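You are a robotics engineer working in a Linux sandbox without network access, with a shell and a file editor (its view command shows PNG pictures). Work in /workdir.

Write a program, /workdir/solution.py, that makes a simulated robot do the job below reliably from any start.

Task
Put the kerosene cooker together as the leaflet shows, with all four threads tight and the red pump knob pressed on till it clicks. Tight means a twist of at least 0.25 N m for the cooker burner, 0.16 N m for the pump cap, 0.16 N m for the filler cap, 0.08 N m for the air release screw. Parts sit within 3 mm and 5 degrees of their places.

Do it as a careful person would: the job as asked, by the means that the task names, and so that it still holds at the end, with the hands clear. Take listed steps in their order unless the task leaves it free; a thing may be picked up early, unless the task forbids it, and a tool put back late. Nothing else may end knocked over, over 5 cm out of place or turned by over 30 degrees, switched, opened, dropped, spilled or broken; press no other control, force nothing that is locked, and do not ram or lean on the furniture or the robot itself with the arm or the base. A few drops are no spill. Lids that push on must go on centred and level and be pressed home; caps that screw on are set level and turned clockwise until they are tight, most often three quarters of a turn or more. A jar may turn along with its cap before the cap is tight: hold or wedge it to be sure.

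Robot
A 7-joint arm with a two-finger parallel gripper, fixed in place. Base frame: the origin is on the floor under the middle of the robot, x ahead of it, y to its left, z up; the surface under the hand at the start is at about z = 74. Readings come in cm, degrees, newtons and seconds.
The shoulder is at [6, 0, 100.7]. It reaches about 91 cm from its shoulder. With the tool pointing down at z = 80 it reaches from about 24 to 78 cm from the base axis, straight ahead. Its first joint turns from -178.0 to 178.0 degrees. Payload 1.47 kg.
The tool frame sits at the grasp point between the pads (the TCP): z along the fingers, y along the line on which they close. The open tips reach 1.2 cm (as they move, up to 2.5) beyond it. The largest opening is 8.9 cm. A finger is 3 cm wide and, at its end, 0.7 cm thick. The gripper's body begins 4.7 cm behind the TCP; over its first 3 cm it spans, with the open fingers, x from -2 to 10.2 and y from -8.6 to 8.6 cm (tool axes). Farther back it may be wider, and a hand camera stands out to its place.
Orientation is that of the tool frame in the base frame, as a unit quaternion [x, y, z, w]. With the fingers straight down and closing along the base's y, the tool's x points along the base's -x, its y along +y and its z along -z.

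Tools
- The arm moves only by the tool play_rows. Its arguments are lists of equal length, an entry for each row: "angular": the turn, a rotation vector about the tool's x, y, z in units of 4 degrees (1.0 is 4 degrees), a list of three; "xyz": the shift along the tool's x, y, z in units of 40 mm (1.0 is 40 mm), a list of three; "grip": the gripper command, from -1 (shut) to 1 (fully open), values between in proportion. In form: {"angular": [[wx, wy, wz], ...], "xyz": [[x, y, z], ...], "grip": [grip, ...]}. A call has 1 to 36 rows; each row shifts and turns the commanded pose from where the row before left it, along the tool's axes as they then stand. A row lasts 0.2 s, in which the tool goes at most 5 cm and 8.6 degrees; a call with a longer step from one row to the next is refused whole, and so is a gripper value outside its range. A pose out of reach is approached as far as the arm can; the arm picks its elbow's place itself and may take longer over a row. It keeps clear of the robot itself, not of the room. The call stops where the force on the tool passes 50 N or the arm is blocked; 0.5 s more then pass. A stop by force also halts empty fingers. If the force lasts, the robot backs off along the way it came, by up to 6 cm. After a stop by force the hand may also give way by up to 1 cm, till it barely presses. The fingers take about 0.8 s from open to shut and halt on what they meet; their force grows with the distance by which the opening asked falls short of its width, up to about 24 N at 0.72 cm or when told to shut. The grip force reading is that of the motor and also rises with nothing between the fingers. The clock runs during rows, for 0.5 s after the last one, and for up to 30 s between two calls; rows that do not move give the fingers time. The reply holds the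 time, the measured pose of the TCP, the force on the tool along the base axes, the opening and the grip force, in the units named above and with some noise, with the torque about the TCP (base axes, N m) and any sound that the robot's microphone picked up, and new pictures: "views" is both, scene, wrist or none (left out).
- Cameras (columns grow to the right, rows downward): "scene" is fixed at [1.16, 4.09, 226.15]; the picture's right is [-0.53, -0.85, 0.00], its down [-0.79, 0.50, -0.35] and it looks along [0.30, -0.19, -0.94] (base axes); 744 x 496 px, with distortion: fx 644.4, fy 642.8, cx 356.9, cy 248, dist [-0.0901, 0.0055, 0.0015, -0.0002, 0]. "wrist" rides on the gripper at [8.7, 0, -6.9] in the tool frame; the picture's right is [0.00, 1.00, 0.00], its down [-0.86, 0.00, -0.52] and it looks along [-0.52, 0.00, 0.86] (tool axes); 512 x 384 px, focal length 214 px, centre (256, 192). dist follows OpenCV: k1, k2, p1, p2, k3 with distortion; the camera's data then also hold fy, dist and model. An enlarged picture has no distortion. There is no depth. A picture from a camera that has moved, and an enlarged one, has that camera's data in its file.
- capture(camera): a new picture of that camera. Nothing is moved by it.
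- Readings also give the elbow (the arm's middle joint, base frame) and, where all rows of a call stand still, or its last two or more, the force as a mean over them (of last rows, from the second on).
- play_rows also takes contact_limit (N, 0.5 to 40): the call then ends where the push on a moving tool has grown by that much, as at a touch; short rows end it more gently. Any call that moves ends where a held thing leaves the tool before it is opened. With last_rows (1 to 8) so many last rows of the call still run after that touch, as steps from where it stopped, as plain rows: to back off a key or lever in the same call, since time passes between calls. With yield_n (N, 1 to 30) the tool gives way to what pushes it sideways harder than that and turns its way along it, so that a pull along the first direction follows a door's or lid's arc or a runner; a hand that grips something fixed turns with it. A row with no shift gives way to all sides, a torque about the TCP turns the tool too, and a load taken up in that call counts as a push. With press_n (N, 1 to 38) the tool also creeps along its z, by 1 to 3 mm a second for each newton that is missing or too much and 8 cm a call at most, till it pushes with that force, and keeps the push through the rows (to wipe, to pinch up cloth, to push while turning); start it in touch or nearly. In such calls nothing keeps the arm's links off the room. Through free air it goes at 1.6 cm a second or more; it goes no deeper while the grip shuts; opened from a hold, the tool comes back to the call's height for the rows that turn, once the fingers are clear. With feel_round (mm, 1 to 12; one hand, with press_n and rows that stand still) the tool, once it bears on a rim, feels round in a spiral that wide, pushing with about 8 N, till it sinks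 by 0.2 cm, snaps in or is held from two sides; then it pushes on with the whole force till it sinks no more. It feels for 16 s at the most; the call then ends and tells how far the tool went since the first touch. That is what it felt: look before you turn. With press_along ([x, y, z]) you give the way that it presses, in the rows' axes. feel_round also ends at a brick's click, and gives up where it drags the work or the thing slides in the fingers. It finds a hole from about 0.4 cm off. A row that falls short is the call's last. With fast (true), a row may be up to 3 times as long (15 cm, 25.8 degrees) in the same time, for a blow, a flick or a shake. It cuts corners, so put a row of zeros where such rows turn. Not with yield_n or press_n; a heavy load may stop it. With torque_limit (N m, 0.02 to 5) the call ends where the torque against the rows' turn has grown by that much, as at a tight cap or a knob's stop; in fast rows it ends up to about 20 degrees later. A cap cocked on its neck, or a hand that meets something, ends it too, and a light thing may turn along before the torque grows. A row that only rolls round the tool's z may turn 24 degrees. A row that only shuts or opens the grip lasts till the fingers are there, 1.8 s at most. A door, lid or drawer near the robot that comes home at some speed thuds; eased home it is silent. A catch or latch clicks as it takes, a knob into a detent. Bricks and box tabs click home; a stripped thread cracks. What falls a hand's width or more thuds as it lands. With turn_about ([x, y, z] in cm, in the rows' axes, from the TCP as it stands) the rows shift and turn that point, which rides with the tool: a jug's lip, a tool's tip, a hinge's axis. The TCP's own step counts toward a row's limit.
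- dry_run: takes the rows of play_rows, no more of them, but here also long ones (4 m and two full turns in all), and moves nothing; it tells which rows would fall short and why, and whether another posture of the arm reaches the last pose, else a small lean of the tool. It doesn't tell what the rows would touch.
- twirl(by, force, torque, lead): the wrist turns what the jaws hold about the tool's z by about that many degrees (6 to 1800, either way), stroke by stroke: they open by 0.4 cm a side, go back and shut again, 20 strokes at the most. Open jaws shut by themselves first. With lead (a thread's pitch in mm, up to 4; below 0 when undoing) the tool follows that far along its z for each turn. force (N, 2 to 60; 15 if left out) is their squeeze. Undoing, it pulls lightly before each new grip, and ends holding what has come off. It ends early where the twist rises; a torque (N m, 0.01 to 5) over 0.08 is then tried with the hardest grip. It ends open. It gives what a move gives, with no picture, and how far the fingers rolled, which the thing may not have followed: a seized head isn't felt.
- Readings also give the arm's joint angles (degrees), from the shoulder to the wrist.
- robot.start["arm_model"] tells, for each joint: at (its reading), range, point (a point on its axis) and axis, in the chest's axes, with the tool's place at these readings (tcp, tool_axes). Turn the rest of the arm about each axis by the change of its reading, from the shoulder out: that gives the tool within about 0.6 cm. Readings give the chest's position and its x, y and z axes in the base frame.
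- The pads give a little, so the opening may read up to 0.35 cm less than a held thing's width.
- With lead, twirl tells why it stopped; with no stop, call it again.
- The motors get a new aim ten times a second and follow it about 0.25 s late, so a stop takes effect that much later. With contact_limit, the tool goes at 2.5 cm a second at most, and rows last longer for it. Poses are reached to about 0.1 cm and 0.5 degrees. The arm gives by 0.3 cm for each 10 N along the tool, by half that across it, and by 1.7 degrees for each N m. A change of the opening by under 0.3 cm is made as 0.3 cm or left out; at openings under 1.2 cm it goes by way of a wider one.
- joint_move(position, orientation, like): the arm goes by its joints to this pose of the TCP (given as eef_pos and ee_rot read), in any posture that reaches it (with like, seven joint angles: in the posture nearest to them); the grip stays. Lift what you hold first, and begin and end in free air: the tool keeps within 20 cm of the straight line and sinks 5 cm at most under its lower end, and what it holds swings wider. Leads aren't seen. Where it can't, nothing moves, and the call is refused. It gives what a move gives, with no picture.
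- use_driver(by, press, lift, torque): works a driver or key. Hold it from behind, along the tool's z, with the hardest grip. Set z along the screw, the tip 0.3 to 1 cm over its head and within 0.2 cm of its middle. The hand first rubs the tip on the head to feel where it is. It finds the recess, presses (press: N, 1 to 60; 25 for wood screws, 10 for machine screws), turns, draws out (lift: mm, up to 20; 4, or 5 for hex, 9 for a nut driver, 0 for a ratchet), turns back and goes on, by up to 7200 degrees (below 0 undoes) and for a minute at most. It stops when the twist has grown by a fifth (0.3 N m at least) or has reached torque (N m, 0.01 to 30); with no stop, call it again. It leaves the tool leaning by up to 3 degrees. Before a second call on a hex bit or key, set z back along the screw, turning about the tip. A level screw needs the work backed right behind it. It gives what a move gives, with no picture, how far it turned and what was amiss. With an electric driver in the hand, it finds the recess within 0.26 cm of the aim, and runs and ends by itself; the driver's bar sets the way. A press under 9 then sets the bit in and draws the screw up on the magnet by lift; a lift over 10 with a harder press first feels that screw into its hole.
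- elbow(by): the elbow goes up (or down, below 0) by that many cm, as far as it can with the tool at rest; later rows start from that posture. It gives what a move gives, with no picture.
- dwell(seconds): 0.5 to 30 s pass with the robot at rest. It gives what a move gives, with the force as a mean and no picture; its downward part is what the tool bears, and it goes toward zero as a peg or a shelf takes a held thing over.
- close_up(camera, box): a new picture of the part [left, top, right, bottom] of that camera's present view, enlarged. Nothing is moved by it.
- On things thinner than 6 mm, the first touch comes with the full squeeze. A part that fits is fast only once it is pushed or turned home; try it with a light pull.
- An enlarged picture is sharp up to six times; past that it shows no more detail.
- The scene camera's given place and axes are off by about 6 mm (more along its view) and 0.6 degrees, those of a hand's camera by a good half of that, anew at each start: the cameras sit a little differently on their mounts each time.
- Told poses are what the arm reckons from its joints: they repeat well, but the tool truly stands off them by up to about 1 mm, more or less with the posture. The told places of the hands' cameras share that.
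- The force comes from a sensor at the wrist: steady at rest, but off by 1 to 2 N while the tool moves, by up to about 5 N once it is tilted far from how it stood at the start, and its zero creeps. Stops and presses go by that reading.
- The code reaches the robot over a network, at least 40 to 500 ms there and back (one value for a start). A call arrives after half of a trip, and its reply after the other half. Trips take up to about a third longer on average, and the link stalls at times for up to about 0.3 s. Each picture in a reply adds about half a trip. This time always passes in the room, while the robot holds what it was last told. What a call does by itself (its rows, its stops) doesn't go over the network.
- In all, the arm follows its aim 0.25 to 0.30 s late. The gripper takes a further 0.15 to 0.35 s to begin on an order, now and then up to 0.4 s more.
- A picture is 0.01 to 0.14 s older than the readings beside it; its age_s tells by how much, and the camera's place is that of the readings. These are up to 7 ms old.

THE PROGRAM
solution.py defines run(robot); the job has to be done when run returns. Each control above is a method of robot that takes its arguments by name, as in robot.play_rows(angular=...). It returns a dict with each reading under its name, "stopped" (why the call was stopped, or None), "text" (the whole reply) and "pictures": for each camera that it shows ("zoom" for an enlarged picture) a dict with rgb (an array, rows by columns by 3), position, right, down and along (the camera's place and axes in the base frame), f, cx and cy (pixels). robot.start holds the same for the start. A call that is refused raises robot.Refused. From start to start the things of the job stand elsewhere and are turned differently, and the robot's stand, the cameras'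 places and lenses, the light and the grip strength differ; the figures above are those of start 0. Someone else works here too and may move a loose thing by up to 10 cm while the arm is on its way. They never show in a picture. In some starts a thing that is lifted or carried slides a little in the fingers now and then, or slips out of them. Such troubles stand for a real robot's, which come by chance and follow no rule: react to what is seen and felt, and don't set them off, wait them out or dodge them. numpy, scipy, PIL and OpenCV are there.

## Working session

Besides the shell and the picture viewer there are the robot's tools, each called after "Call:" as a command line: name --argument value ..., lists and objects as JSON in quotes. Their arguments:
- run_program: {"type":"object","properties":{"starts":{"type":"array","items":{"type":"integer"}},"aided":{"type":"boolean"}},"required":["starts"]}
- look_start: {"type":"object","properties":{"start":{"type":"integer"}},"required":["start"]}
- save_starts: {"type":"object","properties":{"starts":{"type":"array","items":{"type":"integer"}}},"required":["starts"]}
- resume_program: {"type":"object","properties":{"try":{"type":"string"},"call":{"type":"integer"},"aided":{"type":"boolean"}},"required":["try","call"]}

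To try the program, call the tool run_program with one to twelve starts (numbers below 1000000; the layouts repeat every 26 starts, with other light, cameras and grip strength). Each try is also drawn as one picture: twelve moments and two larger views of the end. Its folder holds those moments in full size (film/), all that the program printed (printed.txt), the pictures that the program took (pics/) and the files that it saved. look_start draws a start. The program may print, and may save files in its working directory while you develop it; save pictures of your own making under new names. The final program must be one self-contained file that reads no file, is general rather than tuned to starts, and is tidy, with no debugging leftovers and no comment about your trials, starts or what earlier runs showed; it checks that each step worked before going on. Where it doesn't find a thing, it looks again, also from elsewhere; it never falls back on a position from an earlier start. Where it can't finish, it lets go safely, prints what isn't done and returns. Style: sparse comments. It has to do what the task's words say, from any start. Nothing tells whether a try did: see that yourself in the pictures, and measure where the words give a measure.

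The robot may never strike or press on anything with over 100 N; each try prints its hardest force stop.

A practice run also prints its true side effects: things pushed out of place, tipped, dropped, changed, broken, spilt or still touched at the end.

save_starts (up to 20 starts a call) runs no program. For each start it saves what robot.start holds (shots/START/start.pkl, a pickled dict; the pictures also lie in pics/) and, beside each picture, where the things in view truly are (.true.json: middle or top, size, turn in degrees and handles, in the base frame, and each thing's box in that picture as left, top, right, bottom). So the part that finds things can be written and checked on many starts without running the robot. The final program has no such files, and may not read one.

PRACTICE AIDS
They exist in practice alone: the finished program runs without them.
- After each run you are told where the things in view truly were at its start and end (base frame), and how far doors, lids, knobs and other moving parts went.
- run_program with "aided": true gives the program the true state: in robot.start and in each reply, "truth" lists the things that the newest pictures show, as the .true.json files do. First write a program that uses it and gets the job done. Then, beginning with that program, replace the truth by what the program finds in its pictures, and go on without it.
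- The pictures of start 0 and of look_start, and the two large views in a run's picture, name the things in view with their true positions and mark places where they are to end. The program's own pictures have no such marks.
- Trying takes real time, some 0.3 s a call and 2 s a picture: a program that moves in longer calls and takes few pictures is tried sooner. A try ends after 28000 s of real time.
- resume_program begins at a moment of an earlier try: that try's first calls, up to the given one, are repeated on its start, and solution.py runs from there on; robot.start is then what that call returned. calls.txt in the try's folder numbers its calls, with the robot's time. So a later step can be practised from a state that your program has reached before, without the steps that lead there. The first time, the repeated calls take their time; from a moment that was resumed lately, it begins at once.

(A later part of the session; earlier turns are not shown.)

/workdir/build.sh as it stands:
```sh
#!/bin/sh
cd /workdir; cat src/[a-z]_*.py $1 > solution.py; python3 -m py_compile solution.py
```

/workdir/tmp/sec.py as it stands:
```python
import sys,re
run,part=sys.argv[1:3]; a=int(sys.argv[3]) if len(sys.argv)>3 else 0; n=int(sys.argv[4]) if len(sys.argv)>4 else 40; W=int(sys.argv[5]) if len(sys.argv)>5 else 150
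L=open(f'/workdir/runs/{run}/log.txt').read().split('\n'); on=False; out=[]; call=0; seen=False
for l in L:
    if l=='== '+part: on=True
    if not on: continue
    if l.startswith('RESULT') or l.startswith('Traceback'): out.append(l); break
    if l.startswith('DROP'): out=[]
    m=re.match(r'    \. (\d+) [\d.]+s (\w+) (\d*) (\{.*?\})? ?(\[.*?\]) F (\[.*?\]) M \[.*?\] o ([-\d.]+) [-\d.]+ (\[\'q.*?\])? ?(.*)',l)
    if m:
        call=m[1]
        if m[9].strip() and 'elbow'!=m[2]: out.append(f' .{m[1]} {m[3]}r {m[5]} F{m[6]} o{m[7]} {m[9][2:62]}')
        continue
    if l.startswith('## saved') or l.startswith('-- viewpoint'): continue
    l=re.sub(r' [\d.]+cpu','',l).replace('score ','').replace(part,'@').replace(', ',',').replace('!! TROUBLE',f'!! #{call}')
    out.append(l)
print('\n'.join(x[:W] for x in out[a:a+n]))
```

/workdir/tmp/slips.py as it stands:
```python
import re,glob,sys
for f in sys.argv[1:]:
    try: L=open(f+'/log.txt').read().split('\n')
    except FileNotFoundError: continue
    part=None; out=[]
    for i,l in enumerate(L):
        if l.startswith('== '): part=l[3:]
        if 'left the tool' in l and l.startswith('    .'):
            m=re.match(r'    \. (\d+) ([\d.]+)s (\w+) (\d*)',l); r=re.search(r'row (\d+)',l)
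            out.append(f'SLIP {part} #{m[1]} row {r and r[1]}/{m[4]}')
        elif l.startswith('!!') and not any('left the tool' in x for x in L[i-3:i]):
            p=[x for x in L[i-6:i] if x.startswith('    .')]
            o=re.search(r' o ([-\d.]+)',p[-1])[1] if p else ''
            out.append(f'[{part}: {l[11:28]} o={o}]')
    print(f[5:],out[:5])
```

Call:
resume_program --try "051_start4" --call 675

```text
start 4: the program ran to its end; ended at 1451 s after 217 calls; force stops 0; side effects: none; picture: runs/052_start4/film.png
truly, at the start (base frame, cm): kerosene cooker body middle [49.1, -1.7, 80.1], turned -85.0 degrees; spirit cup middle [51.7, 44.7, 74.7], turned 56.0 degrees; inner burner cap middle [30.2, 31.3, 75.2], turned -7.0 degrees; outer burner cap middle [33.8, -3.0, 75.6], turned -61.0 degrees; wind ring middle [38.3, 31.7, 75.3], turned -106.0 degrees; cooker leg middle [49.4, 36.1, 81.6], turned -92.0 degrees; cooker leg middle [49.2, 30.8, 81.6], turned -92.0 degrees; cooker leg middle [49.0, 25.4, 81.6], turned -92.0 degrees; cooker leg middle [48.8, 20.1, 81.6], turned -92.0 degrees; pan support middle [54.6, -35.5, 75.0], turned 178.0 degrees; pump plunger middle [39.8, -25.6, 79.5], turned -123.0 degrees; cooker burner middle [63.7, 37.2, 76.9], turned 97.0 degrees; pump cap middle [28.8, -21.5, 74.7], turned 158.0 degrees; pump knob middle [32.5, -43.6, 75.0], turned -6.0 degrees; filler cap middle [40.1, -55.8, 74.8], turned 152.0 degrees; air release screw middle [38.3, -36.2, 74.7], turned -90.0 degrees
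truly, at the end (base frame, cm): kerosene cooker body middle [49.1, -1.7, 80.1], turned -85.0 degrees; spirit cup middle [51.7, 44.7, 74.7], turned 56.0 degrees; inner burner cap middle [30.2, 31.3, 75.2], turned -7.0 degrees; outer burner cap middle [33.8, -3.0, 75.6], turned -61.0 degrees; wind ring middle [38.3, 31.7, 75.3], turned -106.0 degrees; cooker leg middle [56.6, -1.9, 82.2], turned -130.0 degrees; cooker leg middle [41.7, -3.1, 82.2], turned 97.0 degrees; cooker leg middle [55.4, 13.1, 82.2], turned -114.0 degrees; cooker leg middle [40.4, 11.9, 82.2], turned -100.0 degrees; pan support middle [48.6, 5.0, 89.0], turned -175.0 degrees; pump plunger middle [56.0, -11.7, 84.9], turned 45.0 degrees; cooker burner middle [63.7, 37.2, 76.9], turned 97.0 degrees; pump cap middle [28.8, -21.5, 74.7], turned 158.0 degrees; pump knob middle [32.5, -43.6, 75.0], turned -6.0 degrees; filler cap middle [40.1, -55.8, 74.8], turned 152.0 degrees; air release screw middle [43.4, -12.7, 87.1], turned -115.0 degrees
```

```bash
cd /workdir; grep -v '^    \.' runs/052_start4/log.txt | cut -c1-170; grep -n '## saved' runs/051_start140/log.txt | tail -12 | tr '\n' ' '; grep -n '## saved' runs/051_start26/log.txt | tail -22 | tr '\n' ' '
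```

```text
-- note 691 missing [] {'block': [39.9, -25.7, 56, 0]} 4cpu
  fit 1 plunger score 0.01 n 96 x [-0.02, 0.12] at [39.87, -25.54, 74.6]
  fit 2 plunger score 0.12 n 96 x [1.59, -3.06] at [41.48, -28.72, 78.0]
-- note 723 missing [] {'plunger': [59.1, -20.0, -88, 90]} 6cpu
  fit 3 plunger@ score 0.2 n 255 x [0.24, 0.76, -0.43] at [59.58, -20.19, 75.31] tilt 90
  fit 4 plunger@ score 0.48 n 235 x [0.05, 0.27, -0.03] at [46.32, -20.31, 74.82] tilt 90
== plunger
-- free_spot plunger [36.4, -41.1] 1.3cpu
-- plan plunger ((0, 0), [-26.0, 48.0, 77.0, 28.0, -0.0, 21.0]) 2.7cpu
  fit 5 plunger@ score 0.66 n 93 x [-0.06, 0.01, -0.53] at [46.28, -20.27, 74.88] tilt 91
  fit 6 plunger@ score 0.62 n 67 x [-0.0, 0.02, 0.24] at [46.28, -20.26, 74.88] tilt 91
  fit 7 plunger@ score 0.58 n 62 x [-0.02] at [36.32, -41.12, 79.91] tilt 91
  fit 8 plunger@ score 0.56 n 62 x [-0.03, 0.01, 1.56] at [36.32, -41.13, 79.99] tilt 93
  fit 9 plunger@ score 0.55 n 62 x [0.03, -0.04, 0.04, 1.5] at [36.35, -41.12, 80.01] tilt 93
-- note 777 missing [] {'plunger': [36.4, -41.0, 129, 90]} 4cpu
  fit 10 plunger@ score 0.62 n 268 x [-0.08, 0.42, -0.08] at [36.42, -41.08, 74.97] tilt 90
  fit 11 plunger@ score 0.31 n 270 x [0.08, 0.34, 0.06] at [46.39, -33.01, 74.89] tilt 90
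-- free_spot plunger [39.5, -41.4] 1.1cpu
-- plan plunger ((0, 0), [-51.0, 51.0, 77.0, -90.0, -0.0, -0.0]) 0.0cpu
  fit 12 plunger@ score 0.62 n 112 x [-0.04, 0.01, -0.07] at [36.4, -41.06, 74.88] tilt 91
  fit 13 plunger@ score 0.57 n 106 x [-0.0, 0.0, 0.05] at [36.4, -41.06, 74.88] tilt 91
  fit 14 plunger@ score 0.33 n 80 x [0.07] at [39.59, -41.41, 79.89] tilt 91
  fit 15 plunger@ score 0.39 n 82 x [0.07, 0.06, 0.85] at [39.59, -41.42, 79.92] tilt 90
  fit 16 plunger@ score 0.28 n 79 x [-0.32, 0.05, -0.2, 2.25] at [39.37, -41.18, 79.6] tilt 89
-- note 831 missing [] {'plunger': [39.4, -41.5, -140, 90]} 4cpu
  fit 17 plunger@ score 0.58 n 242 x [-0.11, 0.44, -0.02] at [39.48, -41.44, 74.99] tilt 90
  fit 18 plunger@ score 0.19 n 222 x [0.12, 0.79, 0.19] at [31.41, -31.73, 75.34] tilt 90
  fit 19 plunger@ score 0.53 n 90 x [0.0, -0.03, -0.5] at [39.46, -41.47, 74.88] tilt 91
  fit 20 plunger@ score 0.52 n 84 x [-0.02, 0.06, 0.1] at [39.45, -41.41, 74.88] tilt 91
  fit 21 plunger score 0.66 n 53 x [0.02] at [38.53, -40.31, 78.01]
  fit 22 plunger score 0.65 n 53 x [0.02, -0.01, 0.64] at [38.52, -40.3, 78.02]
  fit 23 plunger score 0.4 n 51 x [0.04, 0.03, 0.04, 4.45] at [38.46, -40.23, 78.14]
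-- plan plunger ((0, 0), [-51.0, 52.0, 84.0, 0.0, 0.0, -0.0]) 0.2cpu
  fit 24 plunger score 0.66 n 96 x [0.12, -0.17] at [38.67, -40.49, 74.0]
  fit 25 plunger score 0.7 n 96 x [-0.01, 0.02] at [38.66, -40.47, 74.0]
-- viewpoint [-13.0, 51.3, 100.8, 2.7, 0.3, -0.0] 0.2cpu
  fit 26 plunger score 0.64 n 85 x [0.04] at [56.01, -11.56, 90.72]
  fit 27 plunger score 0.68 n 85 x [0.04, 0.01, -0.35] at [56.06, -11.57, 90.73]
  fit 28 plunger score 0.65 n 84 x [0.08, 0.04, 0.09, 0.02] at [56.08, -11.57, 90.81]
  fit 29 pump score 0.71 n 67 x [0.02, -0.07] at [55.97, -11.64, 74.0]
  fit 30 plunger score 0.69 n 66 x [0.01, -0.0] at [55.98, -11.64, 80.0]
## saved done plunger 889
== END None
## saved trouble 889
476:## saved done pan support 596 578:## saved trouble 683 620:## saved done air screw 729 643:## saved trouble 745 671:## saved trouble 787 684:## saved trouble 795 696:## saved trouble 802 708:## saved trouble 809 720:## saved trouble 816 733:## saved trouble 824 770:## saved trouble 831 776:## saved trouble 834 331:## saved done leg 2 443 353:## saved trouble 458 453:## saved done leg 3 589 481:## saved done leg 4 610 512:## saved done pan support 634 604:## saved trouble 711 631:## saved trouble 742 640:## saved trouble 746 652:## saved trouble 753 664:## saved trouble 760 673:## saved trouble 764 682:## saved trouble 768 719:## saved trouble 775 750:## saved trouble 799 780:## saved trouble 843 808:## saved trouble 885 820:## saved trouble 892 835:## saved trouble 902 869:## saved trouble 950 896:## saved trouble 991 943:## saved trouble 1008 949:## saved trouble 1011 
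```

```bash
cd /workdir && ./build.sh tmp/devlib.py && rm -rf tmp/src_053 && cp -r src tmp/src_053
```

```text
(no output)
```

Call:
run_program --starts '[148,149,150,151,152,153,154,155]'

```text
start 148: the program ran to its end; ended at 1348 s after 674 calls; force stops 0; side effects: none; picture: runs/053_start148/film.png
truly, at the start (base frame, cm): kerosene cooker body middle [47.5, 43.8, 80.1], turned -39.0 degrees; spirit cup middle [13.0, 53.2, 74.7], turned -113.0 degrees; inner burner cap middle [32.4, 70.4, 75.2], turned 107.0 degrees; outer burner cap middle [23.6, 49.5, 75.6], turned -72.0 degrees; wind ring middle [36.9, 30.1, 75.3], turned 15.0 degrees; cooker leg middle [21.9, 70.7, 81.6], turned -45.0 degrees; cooker leg middle [25.7, 67.0, 81.6], turned -45.0 degrees; cooker leg middle [29.5, 63.1, 81.6], turned -45.0 degrees; cooker leg middle [33.2, 59.4, 81.6], turned -45.0 degrees; pan support middle [77.1, 25.9, 75.0], turned -134.0 degrees; pump plunger middle [55.8, 11.8, 79.5], turned -17.0 degrees; cooker burner middle [13.4, 67.0, 76.9], turned 130.0 degrees; pump cap middle [67.9, 1.8, 74.7], turned 92.0 degrees; pump knob middle [46.9, 21.0, 75.0], turned 2.0 degrees; filler cap middle [64.6, 14.0, 74.8], turned -68.0 degrees; air release screw middle [54.8, 22.3, 74.7], turned -140.0 degrees
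truly, at the end (base frame, cm): kerosene cooker body middle [47.4, 43.8, 80.1], turned -39.0 degrees; spirit cup middle [42.1, 48.2, 79.9], turned -152.0 degrees; outer burner cap middle [42.2, 48.1, 85.7], turned -96.0 degrees; wind ring middle [42.1, 48.0, 85.1], turned 22.0 degrees; cooker leg middle [52.7, 49.2, 82.2], turned -69.0 degrees; cooker leg middle [43.2, 37.5, 82.2], turned -69.0 degrees; cooker leg middle [41.1, 58.6, 82.2], turned -54.0 degrees; cooker leg middle [31.6, 47.0, 82.2], turned -39.0 degrees; pan support middle [42.1, 48.2, 89.0], turned -129.0 degrees; pump plunger middle [59.3, 41.9, 84.9], turned 5.0 degrees; cooker burner middle [42.2, 48.1, 82.4], turned 74.0 degrees; pump cap middle [59.3, 41.9, 86.0], turned 134.0 degrees; pump knob middle [59.3, 41.9, 89.7], turned 23.0 degrees; filler cap middle [55.3, 36.9, 85.9], turned -40.0 degrees; air release screw middle [51.4, 32.1, 86.5], turned -54.0 degrees; leaflet middle [66.1, 64.6, 87.3], turned -38.0 degrees
The cooker is put together.

start 149: the program ran to its end; ended at 1680 s after 764 calls; force stops 0; side effects: none; picture: runs/053_start149/film.png
truly, at the start (base frame, cm): kerosene cooker body middle [50.7, 6.5, 80.1], turned -104.0 degrees; spirit cup middle [37.0, 31.8, 74.7], turned 80.0 degrees; inner burner cap middle [36.8, 47.2, 75.2], turned 78.0 degrees; outer burner cap middle [30.8, 1.5, 75.6], turned -27.0 degrees; wind ring middle [32.4, 20.5, 75.3], turned -98.0 degrees; cooker leg middle [51.6, 47.0, 81.6], turned -88.0 degrees; cooker leg middle [51.8, 41.8, 81.6], turned -88.0 degrees; cooker leg middle [52.1, 36.4, 81.6], turned -88.0 degrees; cooker leg middle [52.3, 31.1, 81.6], turned -88.0 degrees; pan support middle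 [53.9, -34.8, 75.0], turned -6.0 degrees; pump plunger middle [34.1, -20.5, 79.5], turned -74.0 degrees; cooker burner middle [74.2, 33.8, 76.9], turned 32.0 degrees; pump cap middle [30.1, -9.2, 74.7], turned -132.0 degrees; pump knob middle [33.2, -36.1, 75.0], turned -66.0 degrees; filler cap middle [52.8, -18.0, 74.8], turned -8.0 degrees; air release screw middle [46.7, -19.1, 74.7], turned -137.0 degrees
truly, at the end (base frame, cm): kerosene cooker body middle [50.7, 6.6, 80.1], turned -104.0 degrees; spirit cup middle [52.4, 13.1, 79.9], turned 50.0 degrees; outer burner cap middle [52.3, 13.1, 85.7], turned -41.0 degrees; wind ring middle [52.4, 13.0, 85.1], turned -127.0 degrees; cooker leg middle [57.8, 4.0, 82.2], turned -144.0 degrees; cooker leg middle [43.2, 7.7, 82.2], turned -119.0 degrees; cooker leg middle [61.4, 18.6, 82.2], turned -104.0 degrees; cooker leg middle [46.9, 22.2, 82.2], turned -89.0 degrees; pan support middle [52.4, 13.1, 89.0], turned -14.0 degrees; pump plunger middle [54.0, -5.0, 84.9], turned -44.0 degrees; cooker burner middle [52.4, 13.1, 82.4], turned -1.0 degrees; pump cap middle [54.0, -5.0, 86.0], turned -104.0 degrees; pump knob middle [54.0, -5.0, 89.7], turned -6.0 degrees; filler cap middle [47.8, -3.5, 85.9], turned 9.0 degrees; air release screw middle [41.8, -2.0, 86.5], turned -84.0 degrees; leaflet middle [83.7, -7.3, 87.3], turned -93.0 degrees
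leg 4: the body is not where it was
The cooker is put together.

start 150: the program ran to its end; ended at 1384 s after 782 calls; force stops 0; side effects: none; picture: runs/053_start150/film.png
truly, at the start (base frame, cm): kerosene cooker body middle [52.8, 35.2, 80.1], turned 42.0 degrees; spirit cup middle [43.4, 49.6, 74.7], turned -24.0 degrees; inner burner cap middle [33.5, 39.1, 75.2], turned -159.0 degrees; outer burner cap middle [27.1, 33.4, 75.6], turned 67.0 degrees; wind ring middle [24.3, 43.5, 75.3], turned 135.0 degrees; cooker leg middle [20.0, 63.9, 81.6], turned -20.0 degrees; cooker leg middle [25.0, 62.1, 81.6], turned -20.0 degrees; cooker leg middle [30.0, 60.2, 81.6], turned -20.0 degrees; cooker leg middle [35.0, 58.4, 81.6], turned -20.0 degrees; pan support middle [75.3, 22.0, 75.0], turned -106.0 degrees; pump plunger middle [61.0, 11.1, 79.5], turned -19.0 degrees; cooker burner middle [9.0, 53.4, 76.9], turned -7.0 degrees; pump cap middle [87.1, 9.0, 74.7], turned -135.0 degrees; pump knob middle [78.0, -1.8, 75.0], turned 42.0 degrees; filler cap middle [62.1, 1.0, 74.8], turned 136.0 degrees; air release screw middle [70.7, 5.8, 74.7], turned 130.0 degrees
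truly, at the end (base frame, cm): kerosene cooker body middle [50.6, 33.3, 80.1], turned 43.0 degrees; spirit cup middle [45.8, 28.7, 79.9], turned -86.0 degrees; outer burner cap middle [45.7, 28.8, 85.7], turned 50.0 degrees; wind ring middle [45.7, 28.7, 85.1], turned 119.0 degrees; cooker leg middle [46.1, 39.3, 82.2], turned -62.0 degrees; cooker leg middle [56.3, 28.3, 82.2], turned -62.0 degrees; cooker leg middle [35.1, 29.1, 82.2], turned -47.0 degrees; cooker leg middle [45.3, 18.1, 82.2], turned -62.0 degrees; pan support middle [45.7, 28.8, 89.0], turned -47.0 degrees; cooker burner middle [45.7, 28.7, 82.4], turned -75.0 degrees; pump cap middle [54.2, 44.8, 86.0], turned -89.0 degrees; pump knob middle [54.2, 44.8, 89.7], turned 84.0 degrees; filler cap middle [58.6, 40.1, 85.9], turned 111.0 degrees; air release screw middle [62.8, 35.6, 86.5], turned -58.0 degrees; leaflet middle [68.5, 65.9, 87.3], turned -44.0 degrees; wooden leg holder middle [27.5, 61.2, 75.8], turned -20.0 degrees
air screw: the air screw is not where it was
The cooker is put together.

start 151: the program ran to its end; ended at 1535 s after 717 calls; force stops 0; side effects: none; picture: runs/053_start151/film.png
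truly, at the start (base frame, cm): kerosene cooker body middle [57.3, 8.9, 80.1], turned 3.0 degrees; spirit cup middle [52.1, 51.8, 74.7], turned -175.0 degrees; inner burner cap middle [72.1, 52.2, 75.2], turned -140.0 degrees; outer burner cap middle [40.5, 55.0, 75.6], turned 108.0 degrees; wind ring middle [51.0, 36.3, 75.3], turned -140.0 degrees; cooker leg middle [62.2, 43.9, 81.6], turned -83.0 degrees; cooker leg middle [62.8, 38.7, 81.6], turned -83.0 degrees; cooker leg middle [63.5, 33.3, 81.6], turned -83.0 degrees; cooker leg middle [64.1, 28.1, 81.6], turned -83.0 degrees; pan support middle [63.3, -14.1, 75.0], turned -86.0 degrees; pump plunger middle [44.1, -19.9, 79.5], turned -116.0 degrees; cooker burner middle [52.1, 24.9, 76.9], turned 172.0 degrees; pump cap middle [54.8, -37.8, 74.7], turned 138.0 degrees; pump knob middle [47.6, -5.2, 75.0], turned -107.0 degrees; filler cap middle [66.3, -26.8, 74.8], turned -98.0 degrees; air release screw middle [40.7, -35.2, 74.7], turned 156.0 degrees
truly, at the end (base frame, cm): kerosene cooker body middle [57.3, 8.8, 80.1], turned 3.0 degrees; spirit cup middle [50.6, 8.5, 79.9], turned 158.0 degrees; outer burner cap middle [50.6, 8.5, 85.7], turned 66.0 degrees; wind ring middle [50.6, 8.5, 85.1], turned -166.0 degrees; cooker leg middle [57.6, 16.4, 82.2], turned -102.0 degrees; cooker leg middle [58.4, 1.4, 82.2], turned -117.0 degrees; cooker leg middle [42.7, 15.6, 82.2], turned -102.0 degrees; cooker leg middle [43.4, 0.6, 82.2], turned -102.0 degrees; pan support middle [50.6, 8.5, 89.0], turned -87.0 degrees; cooker burner middle [50.5, 8.5, 82.4], turned 126.0 degrees; pump cap middle [67.4, 15.4, 86.0], turned -152.0 degrees; pump knob middle [67.4, 15.3, 89.7], turned -90.0 degrees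; filler cap middle [67.7, 9.0, 85.9], turned 16.0 degrees; air release screw middle [68.1, 2.8, 86.5], turned -84.0 degrees; leaflet middle [88.6, 16.2, 87.3], turned -81.0 degrees; wooden leg holder middle [63.1, 36.0, 75.8], turned -83.0 degrees
The cooker is put together.

start 152: the program ran to its end; ended at 1409 s after 749 calls; force stops 0; side effects: none; picture: runs/053_start152/film.png
truly, at the start (base frame, cm): kerosene cooker body middle [61.1, 7.7, 80.1], turned -92.0 degrees; spirit cup middle [65.1, 33.9, 74.7], turned -72.0 degrees; inner burner cap middle [60.7, 43.7, 75.2], turned 144.0 degrees; outer burner cap middle [44.0, 12.3, 75.6], turned 8.0 degrees; wind ring middle [40.4, 38.4, 75.3], turned 141.0 degrees; cooker leg middle [53.5, 47.2, 81.6], turned -88.0 degrees; cooker leg middle [53.7, 41.9, 81.6], turned -88.0 degrees; cooker leg middle [53.9, 36.5, 81.6], turned -88.0 degrees; cooker leg middle [54.1, 31.2, 81.6], turned -88.0 degrees; pan support middle [70.5, -23.1, 75.0], turned 130.0 degrees; pump plunger middle [39.6, -2.1, 79.5], turned -69.0 degrees; cooker burner middle [43.5, 51.1, 76.9], turned -109.0 degrees; pump cap middle [44.8, -24.8, 74.7], turned -168.0 degrees; pump knob middle [38.5, 6.5, 75.0], turned 22.0 degrees; filler cap middle [54.3, -13.0, 74.8], turned 124.0 degrees; air release screw middle [34.8, -22.9, 74.7], turned 163.0 degrees
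truly, at the end (base frame, cm): kerosene cooker body middle [61.1, 7.7, 80.1], turned -92.0 degrees; spirit cup middle [61.4, 14.5, 79.9], turned -90.0 degrees; outer burner cap middle [61.4, 14.5, 85.7], turned 6.0 degrees; wind ring middle [61.4, 14.4, 85.1], turned 109.0 degrees; cooker leg middle [68.5, 6.6, 82.2], turned -122.0 degrees; cooker leg middle [53.5, 7.3, 82.2], turned -123.0 degrees; cooker leg middle [69.2, 21.6, 82.2], turned -108.0 degrees; cooker leg middle [54.2, 22.2, 82.2], turned -92.0 degrees; pan support middle [61.4, 14.5, 89.0], turned 178.0 degrees; pump plunger middle [66.6, -3.0, 84.9], turned -61.0 degrees; cooker burner middle [61.4, 14.4, 82.4], turned -175.0 degrees; pump cap middle [66.7, -3.0, 86.0], turned -136.0 degrees; pump knob middle [66.6, -3.0, 89.7], turned 5.0 degrees; filler cap middle [60.3, -2.7, 85.9], turned -172.0 degrees; air release screw middle [54.1, -2.5, 86.5], turned -91.0 degrees; leaflet middle [84.2, 23.6, 87.3], turned -86.0 degrees
inner cap: the inner cap is not where it was
The cooker is put together.

start 153: the program ran to its end; ended at 1557 s after 758 calls; force stops 0; side effects: none; picture: runs/053_start153/film.png
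truly, at the start (base frame, cm): kerosene cooker body middle [39.7, 40.2, 80.1], turned 45.0 degrees; spirit cup middle [21.8, 27.7, 74.7], turned -139.0 degrees; inner burner cap middle [6.1, 60.0, 75.2], turned -165.0 degrees; outer burner cap middle [9.7, 42.1, 75.6], turned 56.0 degrees; wind ring middle [13.2, 31.6, 75.3], turned -136.0 degrees; cooker leg middle [15.3, 64.8, 81.6], turned -8.0 degrees; cooker leg middle [20.6, 64.1, 81.6], turned -8.0 degrees; cooker leg middle [25.9, 63.4, 81.6], turned -8.0 degrees; cooker leg middle [31.2, 62.7, 81.6], turned -8.0 degrees; pan support middle [66.9, 21.6, 75.0], turned 44.0 degrees; pump plunger middle [43.4, 11.1, 79.5], turned -45.0 degrees; cooker burner middle [16.9, 48.4, 76.9], turned -81.0 degrees; pump cap middle [49.6, 30.3, 74.7], turned -42.0 degrees; pump knob middle [39.5, 17.1, 75.0], turned 34.0 degrees; filler cap middle [53.7, 7.0, 74.8], turned -83.0 degrees; air release screw middle [70.9, 8.9, 74.7], turned -145.0 degrees
truly, at the end (base frame, cm): kerosene cooker body middle [39.7, 40.1, 80.1], turned 46.0 degrees; spirit cup middle [34.9, 35.3, 79.9], turned -153.0 degrees; outer burner cap middle [35.0, 35.4, 85.7], turned 11.0 degrees; wind ring middle [35.0, 35.4, 85.1], turned -165.0 degrees; cooker leg middle [34.8, 45.9, 82.2], turned -29.0 degrees; cooker leg middle [45.5, 35.4, 82.2], turned -45.0 degrees; cooker leg middle [24.3, 35.2, 82.2], turned -15.0 degrees; cooker leg middle [35.1, 24.7, 82.2], turned -30.0 degrees; pan support middle [35.0, 35.4, 89.0], turned 46.0 degrees; cooker burner middle [34.9, 35.3, 82.4], turned -130.0 degrees; pump cap middle [42.7, 51.8, 86.0], turned -49.0 degrees; pump knob middle [42.7, 51.8, 89.7], turned 124.0 degrees; filler cap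 middle [47.2, 47.3, 85.9], turned 26.0 degrees; air release screw middle [51.7, 43.0, 86.5], turned -45.0 degrees; leaflet middle [57.8, 62.7, 87.3], turned -45.0 degrees; wooden leg holder middle [23.3, 63.8, 75.8], turned -8.0 degrees
The cooker is put together.

start 154: the program ran to its end; ended at 1571 s after 766 calls; force stops 0; side effects: none; picture: runs/053_start154/film.png
truly, at the start (base frame, cm): kerosene cooker body middle [55.8, 34.6, 80.1], turned 147.0 degrees; spirit cup middle [20.8, 38.4, 74.7], turned -152.0 degrees; inner burner cap middle [19.0, 77.0, 75.2], turned 67.0 degrees; outer burner cap middle [37.6, 60.0, 75.6], turned -28.0 degrees; wind ring middle [31.8, 65.6, 75.3], turned -81.0 degrees; cooker leg middle [20.5, 63.7, 81.6], turned -61.0 degrees; cooker leg middle [23.2, 59.1, 81.6], turned -61.0 degrees; cooker leg middle [25.8, 54.4, 81.6], turned -61.0 degrees; cooker leg middle [28.4, 49.7, 81.6], turned -61.0 degrees; pan support middle [81.1, 12.7, 75.0], turned 171.0 degrees; pump plunger middle [54.5, 4.5, 79.5], turned -27.0 degrees; cooker burner middle [8.2, 53.2, 76.9], turned 141.0 degrees; pump cap middle [34.7, 26.6, 74.7], turned -59.0 degrees; pump knob middle [41.8, 18.1, 75.0], turned -7.0 degrees; filler cap middle [67.2, 1.9, 74.8], turned -79.0 degrees; air release screw middle [62.4, -3.1, 74.7], turned 95.0 degrees
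truly, at the end (base frame, cm): kerosene cooker body middle [55.8, 34.5, 80.1], turned 147.0 degrees; spirit cup middle [61.4, 30.8, 79.9], turned 159.0 degrees; outer burner cap middle [61.4, 30.8, 85.7], turned -60.0 degrees; wind ring middle [61.4, 30.9, 85.1], turned -128.0 degrees; cooker leg middle [51.0, 28.6, 82.2], turned -107.0 degrees; cooker leg middle [63.6, 20.4, 82.2], turned -122.0 degrees; cooker leg middle [71.8, 33.0, 82.2], turned -93.0 degrees; pan support middle [61.5, 30.8, 89.0], turned -123.0 degrees; pump plunger middle [43.7, 35.1, 84.9], turned 12.0 degrees; cooker burner middle [61.4, 30.8, 82.4], turned 61.0 degrees; pump cap middle [43.7, 35.1, 86.0], turned -11.0 degrees; pump knob middle [43.7, 35.1, 89.7], turned 5.0 degrees; filler cap middle [47.2, 40.5, 85.9], turned -32.0 degrees; air release screw middle [50.6, 45.7, 86.5], turned -43.0 degrees; wooden leg holder middle [24.5, 56.7, 75.8], turned -60.0 degrees; leaflet middle [71.7, 59.0, 87.3], turned -50.0 degrees
The cooker is put together.

start 155: the program ran to its end; ended at 1407 s after 757 calls; force stops 0; side effects: none; picture: runs/053_start155/film.png
truly, at the start (base frame, cm): kerosene cooker body middle [31.5, 38.3, 80.1], turned 42.0 degrees; spirit cup middle [-2.7, 60.2, 74.7], turned 173.0 degrees; inner burner cap middle [8.4, 60.7, 75.2], turned 120.0 degrees; outer burner cap middle [20.7, 77.0, 75.6], turned -103.0 degrees; wind ring middle [33.2, 64.4, 75.3], turned -19.0 degrees; cooker leg middle [7.8, 70.7, 81.6], turned -45.0 degrees; cooker leg middle [11.5, 67.0, 81.6], turned -45.0 degrees; cooker leg middle [15.3, 63.1, 81.6], turned -45.0 degrees; cooker leg middle [19.1, 59.4, 81.6], turned -45.0 degrees; pan support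 middle [67.3, 17.8, 75.0], turned 14.0 degrees; pump plunger middle [43.6, 17.4, 79.5], turned -45.0 degrees; cooker burner middle [16.7, 49.7, 76.9], turned -116.0 degrees; pump cap middle [48.1, 11.0, 74.7], turned 134.0 degrees; pump knob middle [48.2, 33.6, 75.0], turned -152.0 degrees; filler cap middle [57.7, -0.8, 74.8], turned 10.0 degrees; air release screw middle [37.6, 22.0, 74.7], turned 71.0 degrees
truly, at the end (base frame, cm): kerosene cooker body middle [31.4, 38.3, 80.1], turned 42.0 degrees; spirit cup middle [26.4, 33.8, 79.9], turned 125.0 degrees; outer burner cap middle [26.5, 33.8, 85.7], turned -120.0 degrees; wind ring middle [26.4, 33.8, 85.1], turned -21.0 degrees; cooker leg middle [27.0, 44.4, 82.2], turned -63.0 degrees; cooker leg middle [37.0, 33.2, 82.2], turned -103.0 degrees; cooker leg middle [15.8, 34.3, 82.2], turned -48.0 degrees; cooker leg middle [25.8, 23.2, 82.2], turned -63.0 degrees; pan support middle [26.4, 33.8, 89.0], turned 42.0 degrees; pump plunger middle [35.2, 49.7, 84.9], turned -18.0 degrees; cooker burner middle [26.4, 33.8, 82.4], turned 177.0 degrees; pump cap middle [35.2, 49.7, 86.0], turned -145.0 degrees; pump knob middle [35.2, 49.7, 89.7], turned -35.0 degrees; filler cap middle [39.5, 44.9, 85.9], turned 135.0 degrees; air release screw middle [43.6, 40.3, 86.5], turned -48.0 degrees; leaflet middle [66.6, 57.0, 87.3], turned -52.0 degrees
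leg 3: the body is not where it was
The cooker is put together.
```

```bash
cd /workdir; python3 tmp/slips.py runs/053_* 2>&1 | cut -c1-200; python3 tmp/sec.py 053_start149 'leg 4' 0 60 190
```

```text
053_start148 []
053_start149 ['[leg 4: the body is not w o=1.21]']
053_start150 ['SLIP air screw #469 row 1/23']
053_start151 []
053_start152 ['[inner cap: the inner cap is  o=4.0]']
053_start153 []
053_start154 []
053_start155 ['[leg 3: the body is not w o=1.16]']
== @
-- plan @ ((0,0),[46.0,65.0,87.0,2.0,0.0,-0.0])
  fit 57 leg 1 0.76 n 93 x [0.08,0.06] at [51.58,47.09,74.6]
  fit 58 leg 1 0.7 n 93 x [0.02,0.01] at [51.61,47.1,74.6]
  fit 59 leg 1 0.2 n 106 x [0.02] at [57.83,4.1,83.74]
  fit 60 leg 1 0.34 n 103 x [-0.03,-1.9,-0.28] at [57.89,4.05,81.84]
  fit 61 leg 1 0.29 n 105 x [-0.09,-0.04,-1.98,-0.26] at [57.8,4.04,81.76]
  fit 62 socket 1 0.57 n 55 x [0.02,-0.0] at [57.85,4.03,74.0]
 .336 36r [57.88, 3.92, 89.91] F[-0.5, 0.0, -0.2] o1.21 stopped in row 22: the force on the tool chang']
  fit 63 leg 1 0.23 n 106 x [0.02] at [57.94,4.01,83.69]
  fit 64 leg 1 0.32 n 103 x [-0.05,-1.91,-0.67] at [58.07,3.95,81.78]
  fit 65 leg 1 0.29 n 105 x [-0.05,-0.05,-1.95,-0.61] at [58.01,3.95,81.74]
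  fit 66 socket 1 0.48 n 55 x [0.01,0.02] at [57.85,4.06,74.0]
 .345 36r [57.9, 4.03, 89.91] F[-0.4, -0.4, 0.1] o1.21 stopped in row 22: the force on the tool chang']
 .346 10r [57.96, 3.83, 89.72] F[-0.81, 0.4, 6.78] o1.21 the tool went since the first touch: [0.07, -0.19, -0.18]']
  fit 67 leg 1 0.19 n 100 x [0.14] at [57.8,4.06,83.6]
  fit 68 leg 1 0.25 n 77 x [0.13,0.62,-0.26] at [57.84,4.06,84.22]
  fit 69 leg 1 0.22 n 78 x [-0.15,0.14,0.52,-0.25] at [57.69,4.06,84.12]
  fit 70 socket 1 0.49 n 55 x [0.0,-0.02] at [57.85,4.04,74.0]
 .359 36r [57.8, 3.83, 89.73] F[0.0, 0.5, 0.4] o1.21 stopped in row 23: the force on the tool chang']
 .360 10r [57.6, 3.88, 89.68] F[-0.88, 1.98, 6.28] o1.21 the tool went since the first touch: [-0.26, 0.08, -0.05]', 
!! #362 the body is not where it was
-- note 379 missing [] {'body': [52.4,13.1,-104,0]}
  fit 71 leg 1 0.2 n 101 x [-0.03] at [57.7,3.88,83.59]
  fit 72 leg 1 0.4 n 102 x [-0.03,-1.72,1.6] at [57.39,3.87,81.88]
  fit 73 leg 1 0.39 n 103 x [-0.09,-0.03,-1.81,1.27] at [57.36,3.87,81.79]
  fit 74 socket 1 0.71 n 55 x [0.01,0.04] at [57.85,4.02,74.0]
 .389 36r [57.96, 4.06, 89.78] F[-0.3, -0.1, -0.1] o1.15 stopped in row 34: the force on the tool chang']
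  fit 75 leg 1 0.66 n 89 x [0.0,0.0] at [57.85,4.02,75.2]
== pan support
-- plan pan support ((4.85,0),[-34.0,63.0,77.0,28.0,-0.0,-0.0])
  fit 76 pan support 0.63 n 368 x [0.09,-0.01,0.06] at [53.98,-34.84,74.0]
  fit 77 pan support 0.65 n 297 x [-0.04,0.02,-0.05] at [53.94,-34.81,74.0]
  fit 78 pan support 0.54 n 242 x [-0.01] at [52.24,13.11,96.32]
  fit 79 pan support 0.56 n 242 x [0.01,-0.03,-0.47] at [52.25,13.12,96.25]
  fit 80 pan support 0.56 n 242 x [-0.01,0.01,-0.03,-0.41] at [52.24,13.12,96.25]
  fit 81 spigot 0.59 n 53 x [0.02,-0.02] at [46.93,22.18,75.2]
  fit 82 spigot 0.63 n 52 x [-0.02,-0.02] at [61.45,18.56,75.2]
  fit 83 spigot 0.71 n 53 x [-0.01,0.03] at [43.29,7.67,75.2]
  fit 84 spigot 0.76 n 52 x [-0.02,0.01] at [57.83,4.03,75.2]
 .414 19r [57.19, 11.96, 90.99] F[-0.4, -0.2, -3.1] o0.59 stopped in row 17: the force on the tool chang']
  fit 85 pan support 0.63 n 387 x [0.07,-0.03,-0.1] at [52.45,13.08,88.0]
== air screw
-- free_spot air screw [35.3,40.4]
-- plan air screw ((0,0),[-25.0,44.0,77.0,-22.0,-0.0,-0.0])
  fit 86 air screw 0.66 n 155 x [0.09,0.01,-0.52] at [47.55,-19.97,75.21] tilt 112
  fit 87 air screw 0.65 n 155 x [0.03,-0.04,0.09] at [47.58,-20.01,75.21] tilt 112
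  fit 88 air screw 0.41 n 155 x [0.01] at [35.22,40.32,80.37] tilt 112
  fit 89 air screw 0.58 n 155 x [0.01,0.05,-0.41] at [35.22,40.31,80.44] tilt 113
  fit 90 air screw 0.58 n 155 x [0.0,0.01,0.06,-0.42] at [35.22,40.32,80.45] tilt 113
 .438 10r [34.28, 38.86, 76.54] F[-0.5, -0.8, -0.1] o3.01 stopped in row 8: the force on the tool change']
  fit 91 air screw 0.68 n 159 x [-0.03,-0.04,-0.01] at [35.32,40.32,75.21] tilt 112
  fit 92 air screw 0.64 n 161 x [0.02,-0.0,-0.08] at [35.34,40.32,75.21] tilt 112
 .462 10r [35.9, 41.04, 77.07] F[-0.3, -0.1, 0.0] o3.01 stopped in row 8: the force on the tool change']
-- plan air screw ((0,0),[54.0,49.0,78.0,-0.0,0.0,-0.0])
  fit 93 air screw 0.71 n 132 x [0.1,0.11,0.7] at [34.91,39.7,74.0]
  fit 94 air screw 0.69 n 133 x [0.02,-0.0,0.21] at [34.93,39.7,74.0]
  fit 95 air screw 0.63 n 134 x [-0.04] at [41.87,-1.97,90.72]
  fit 96 air screw 0.61 n 134 x [-0.04,-0.0,1.16] at [41.83,-1.98,90.72]
  fit 97 air screw 0.58 n 134 x [0.05,-0.04,0.04,1.53] at [41.87,-1.97,90.76]
```

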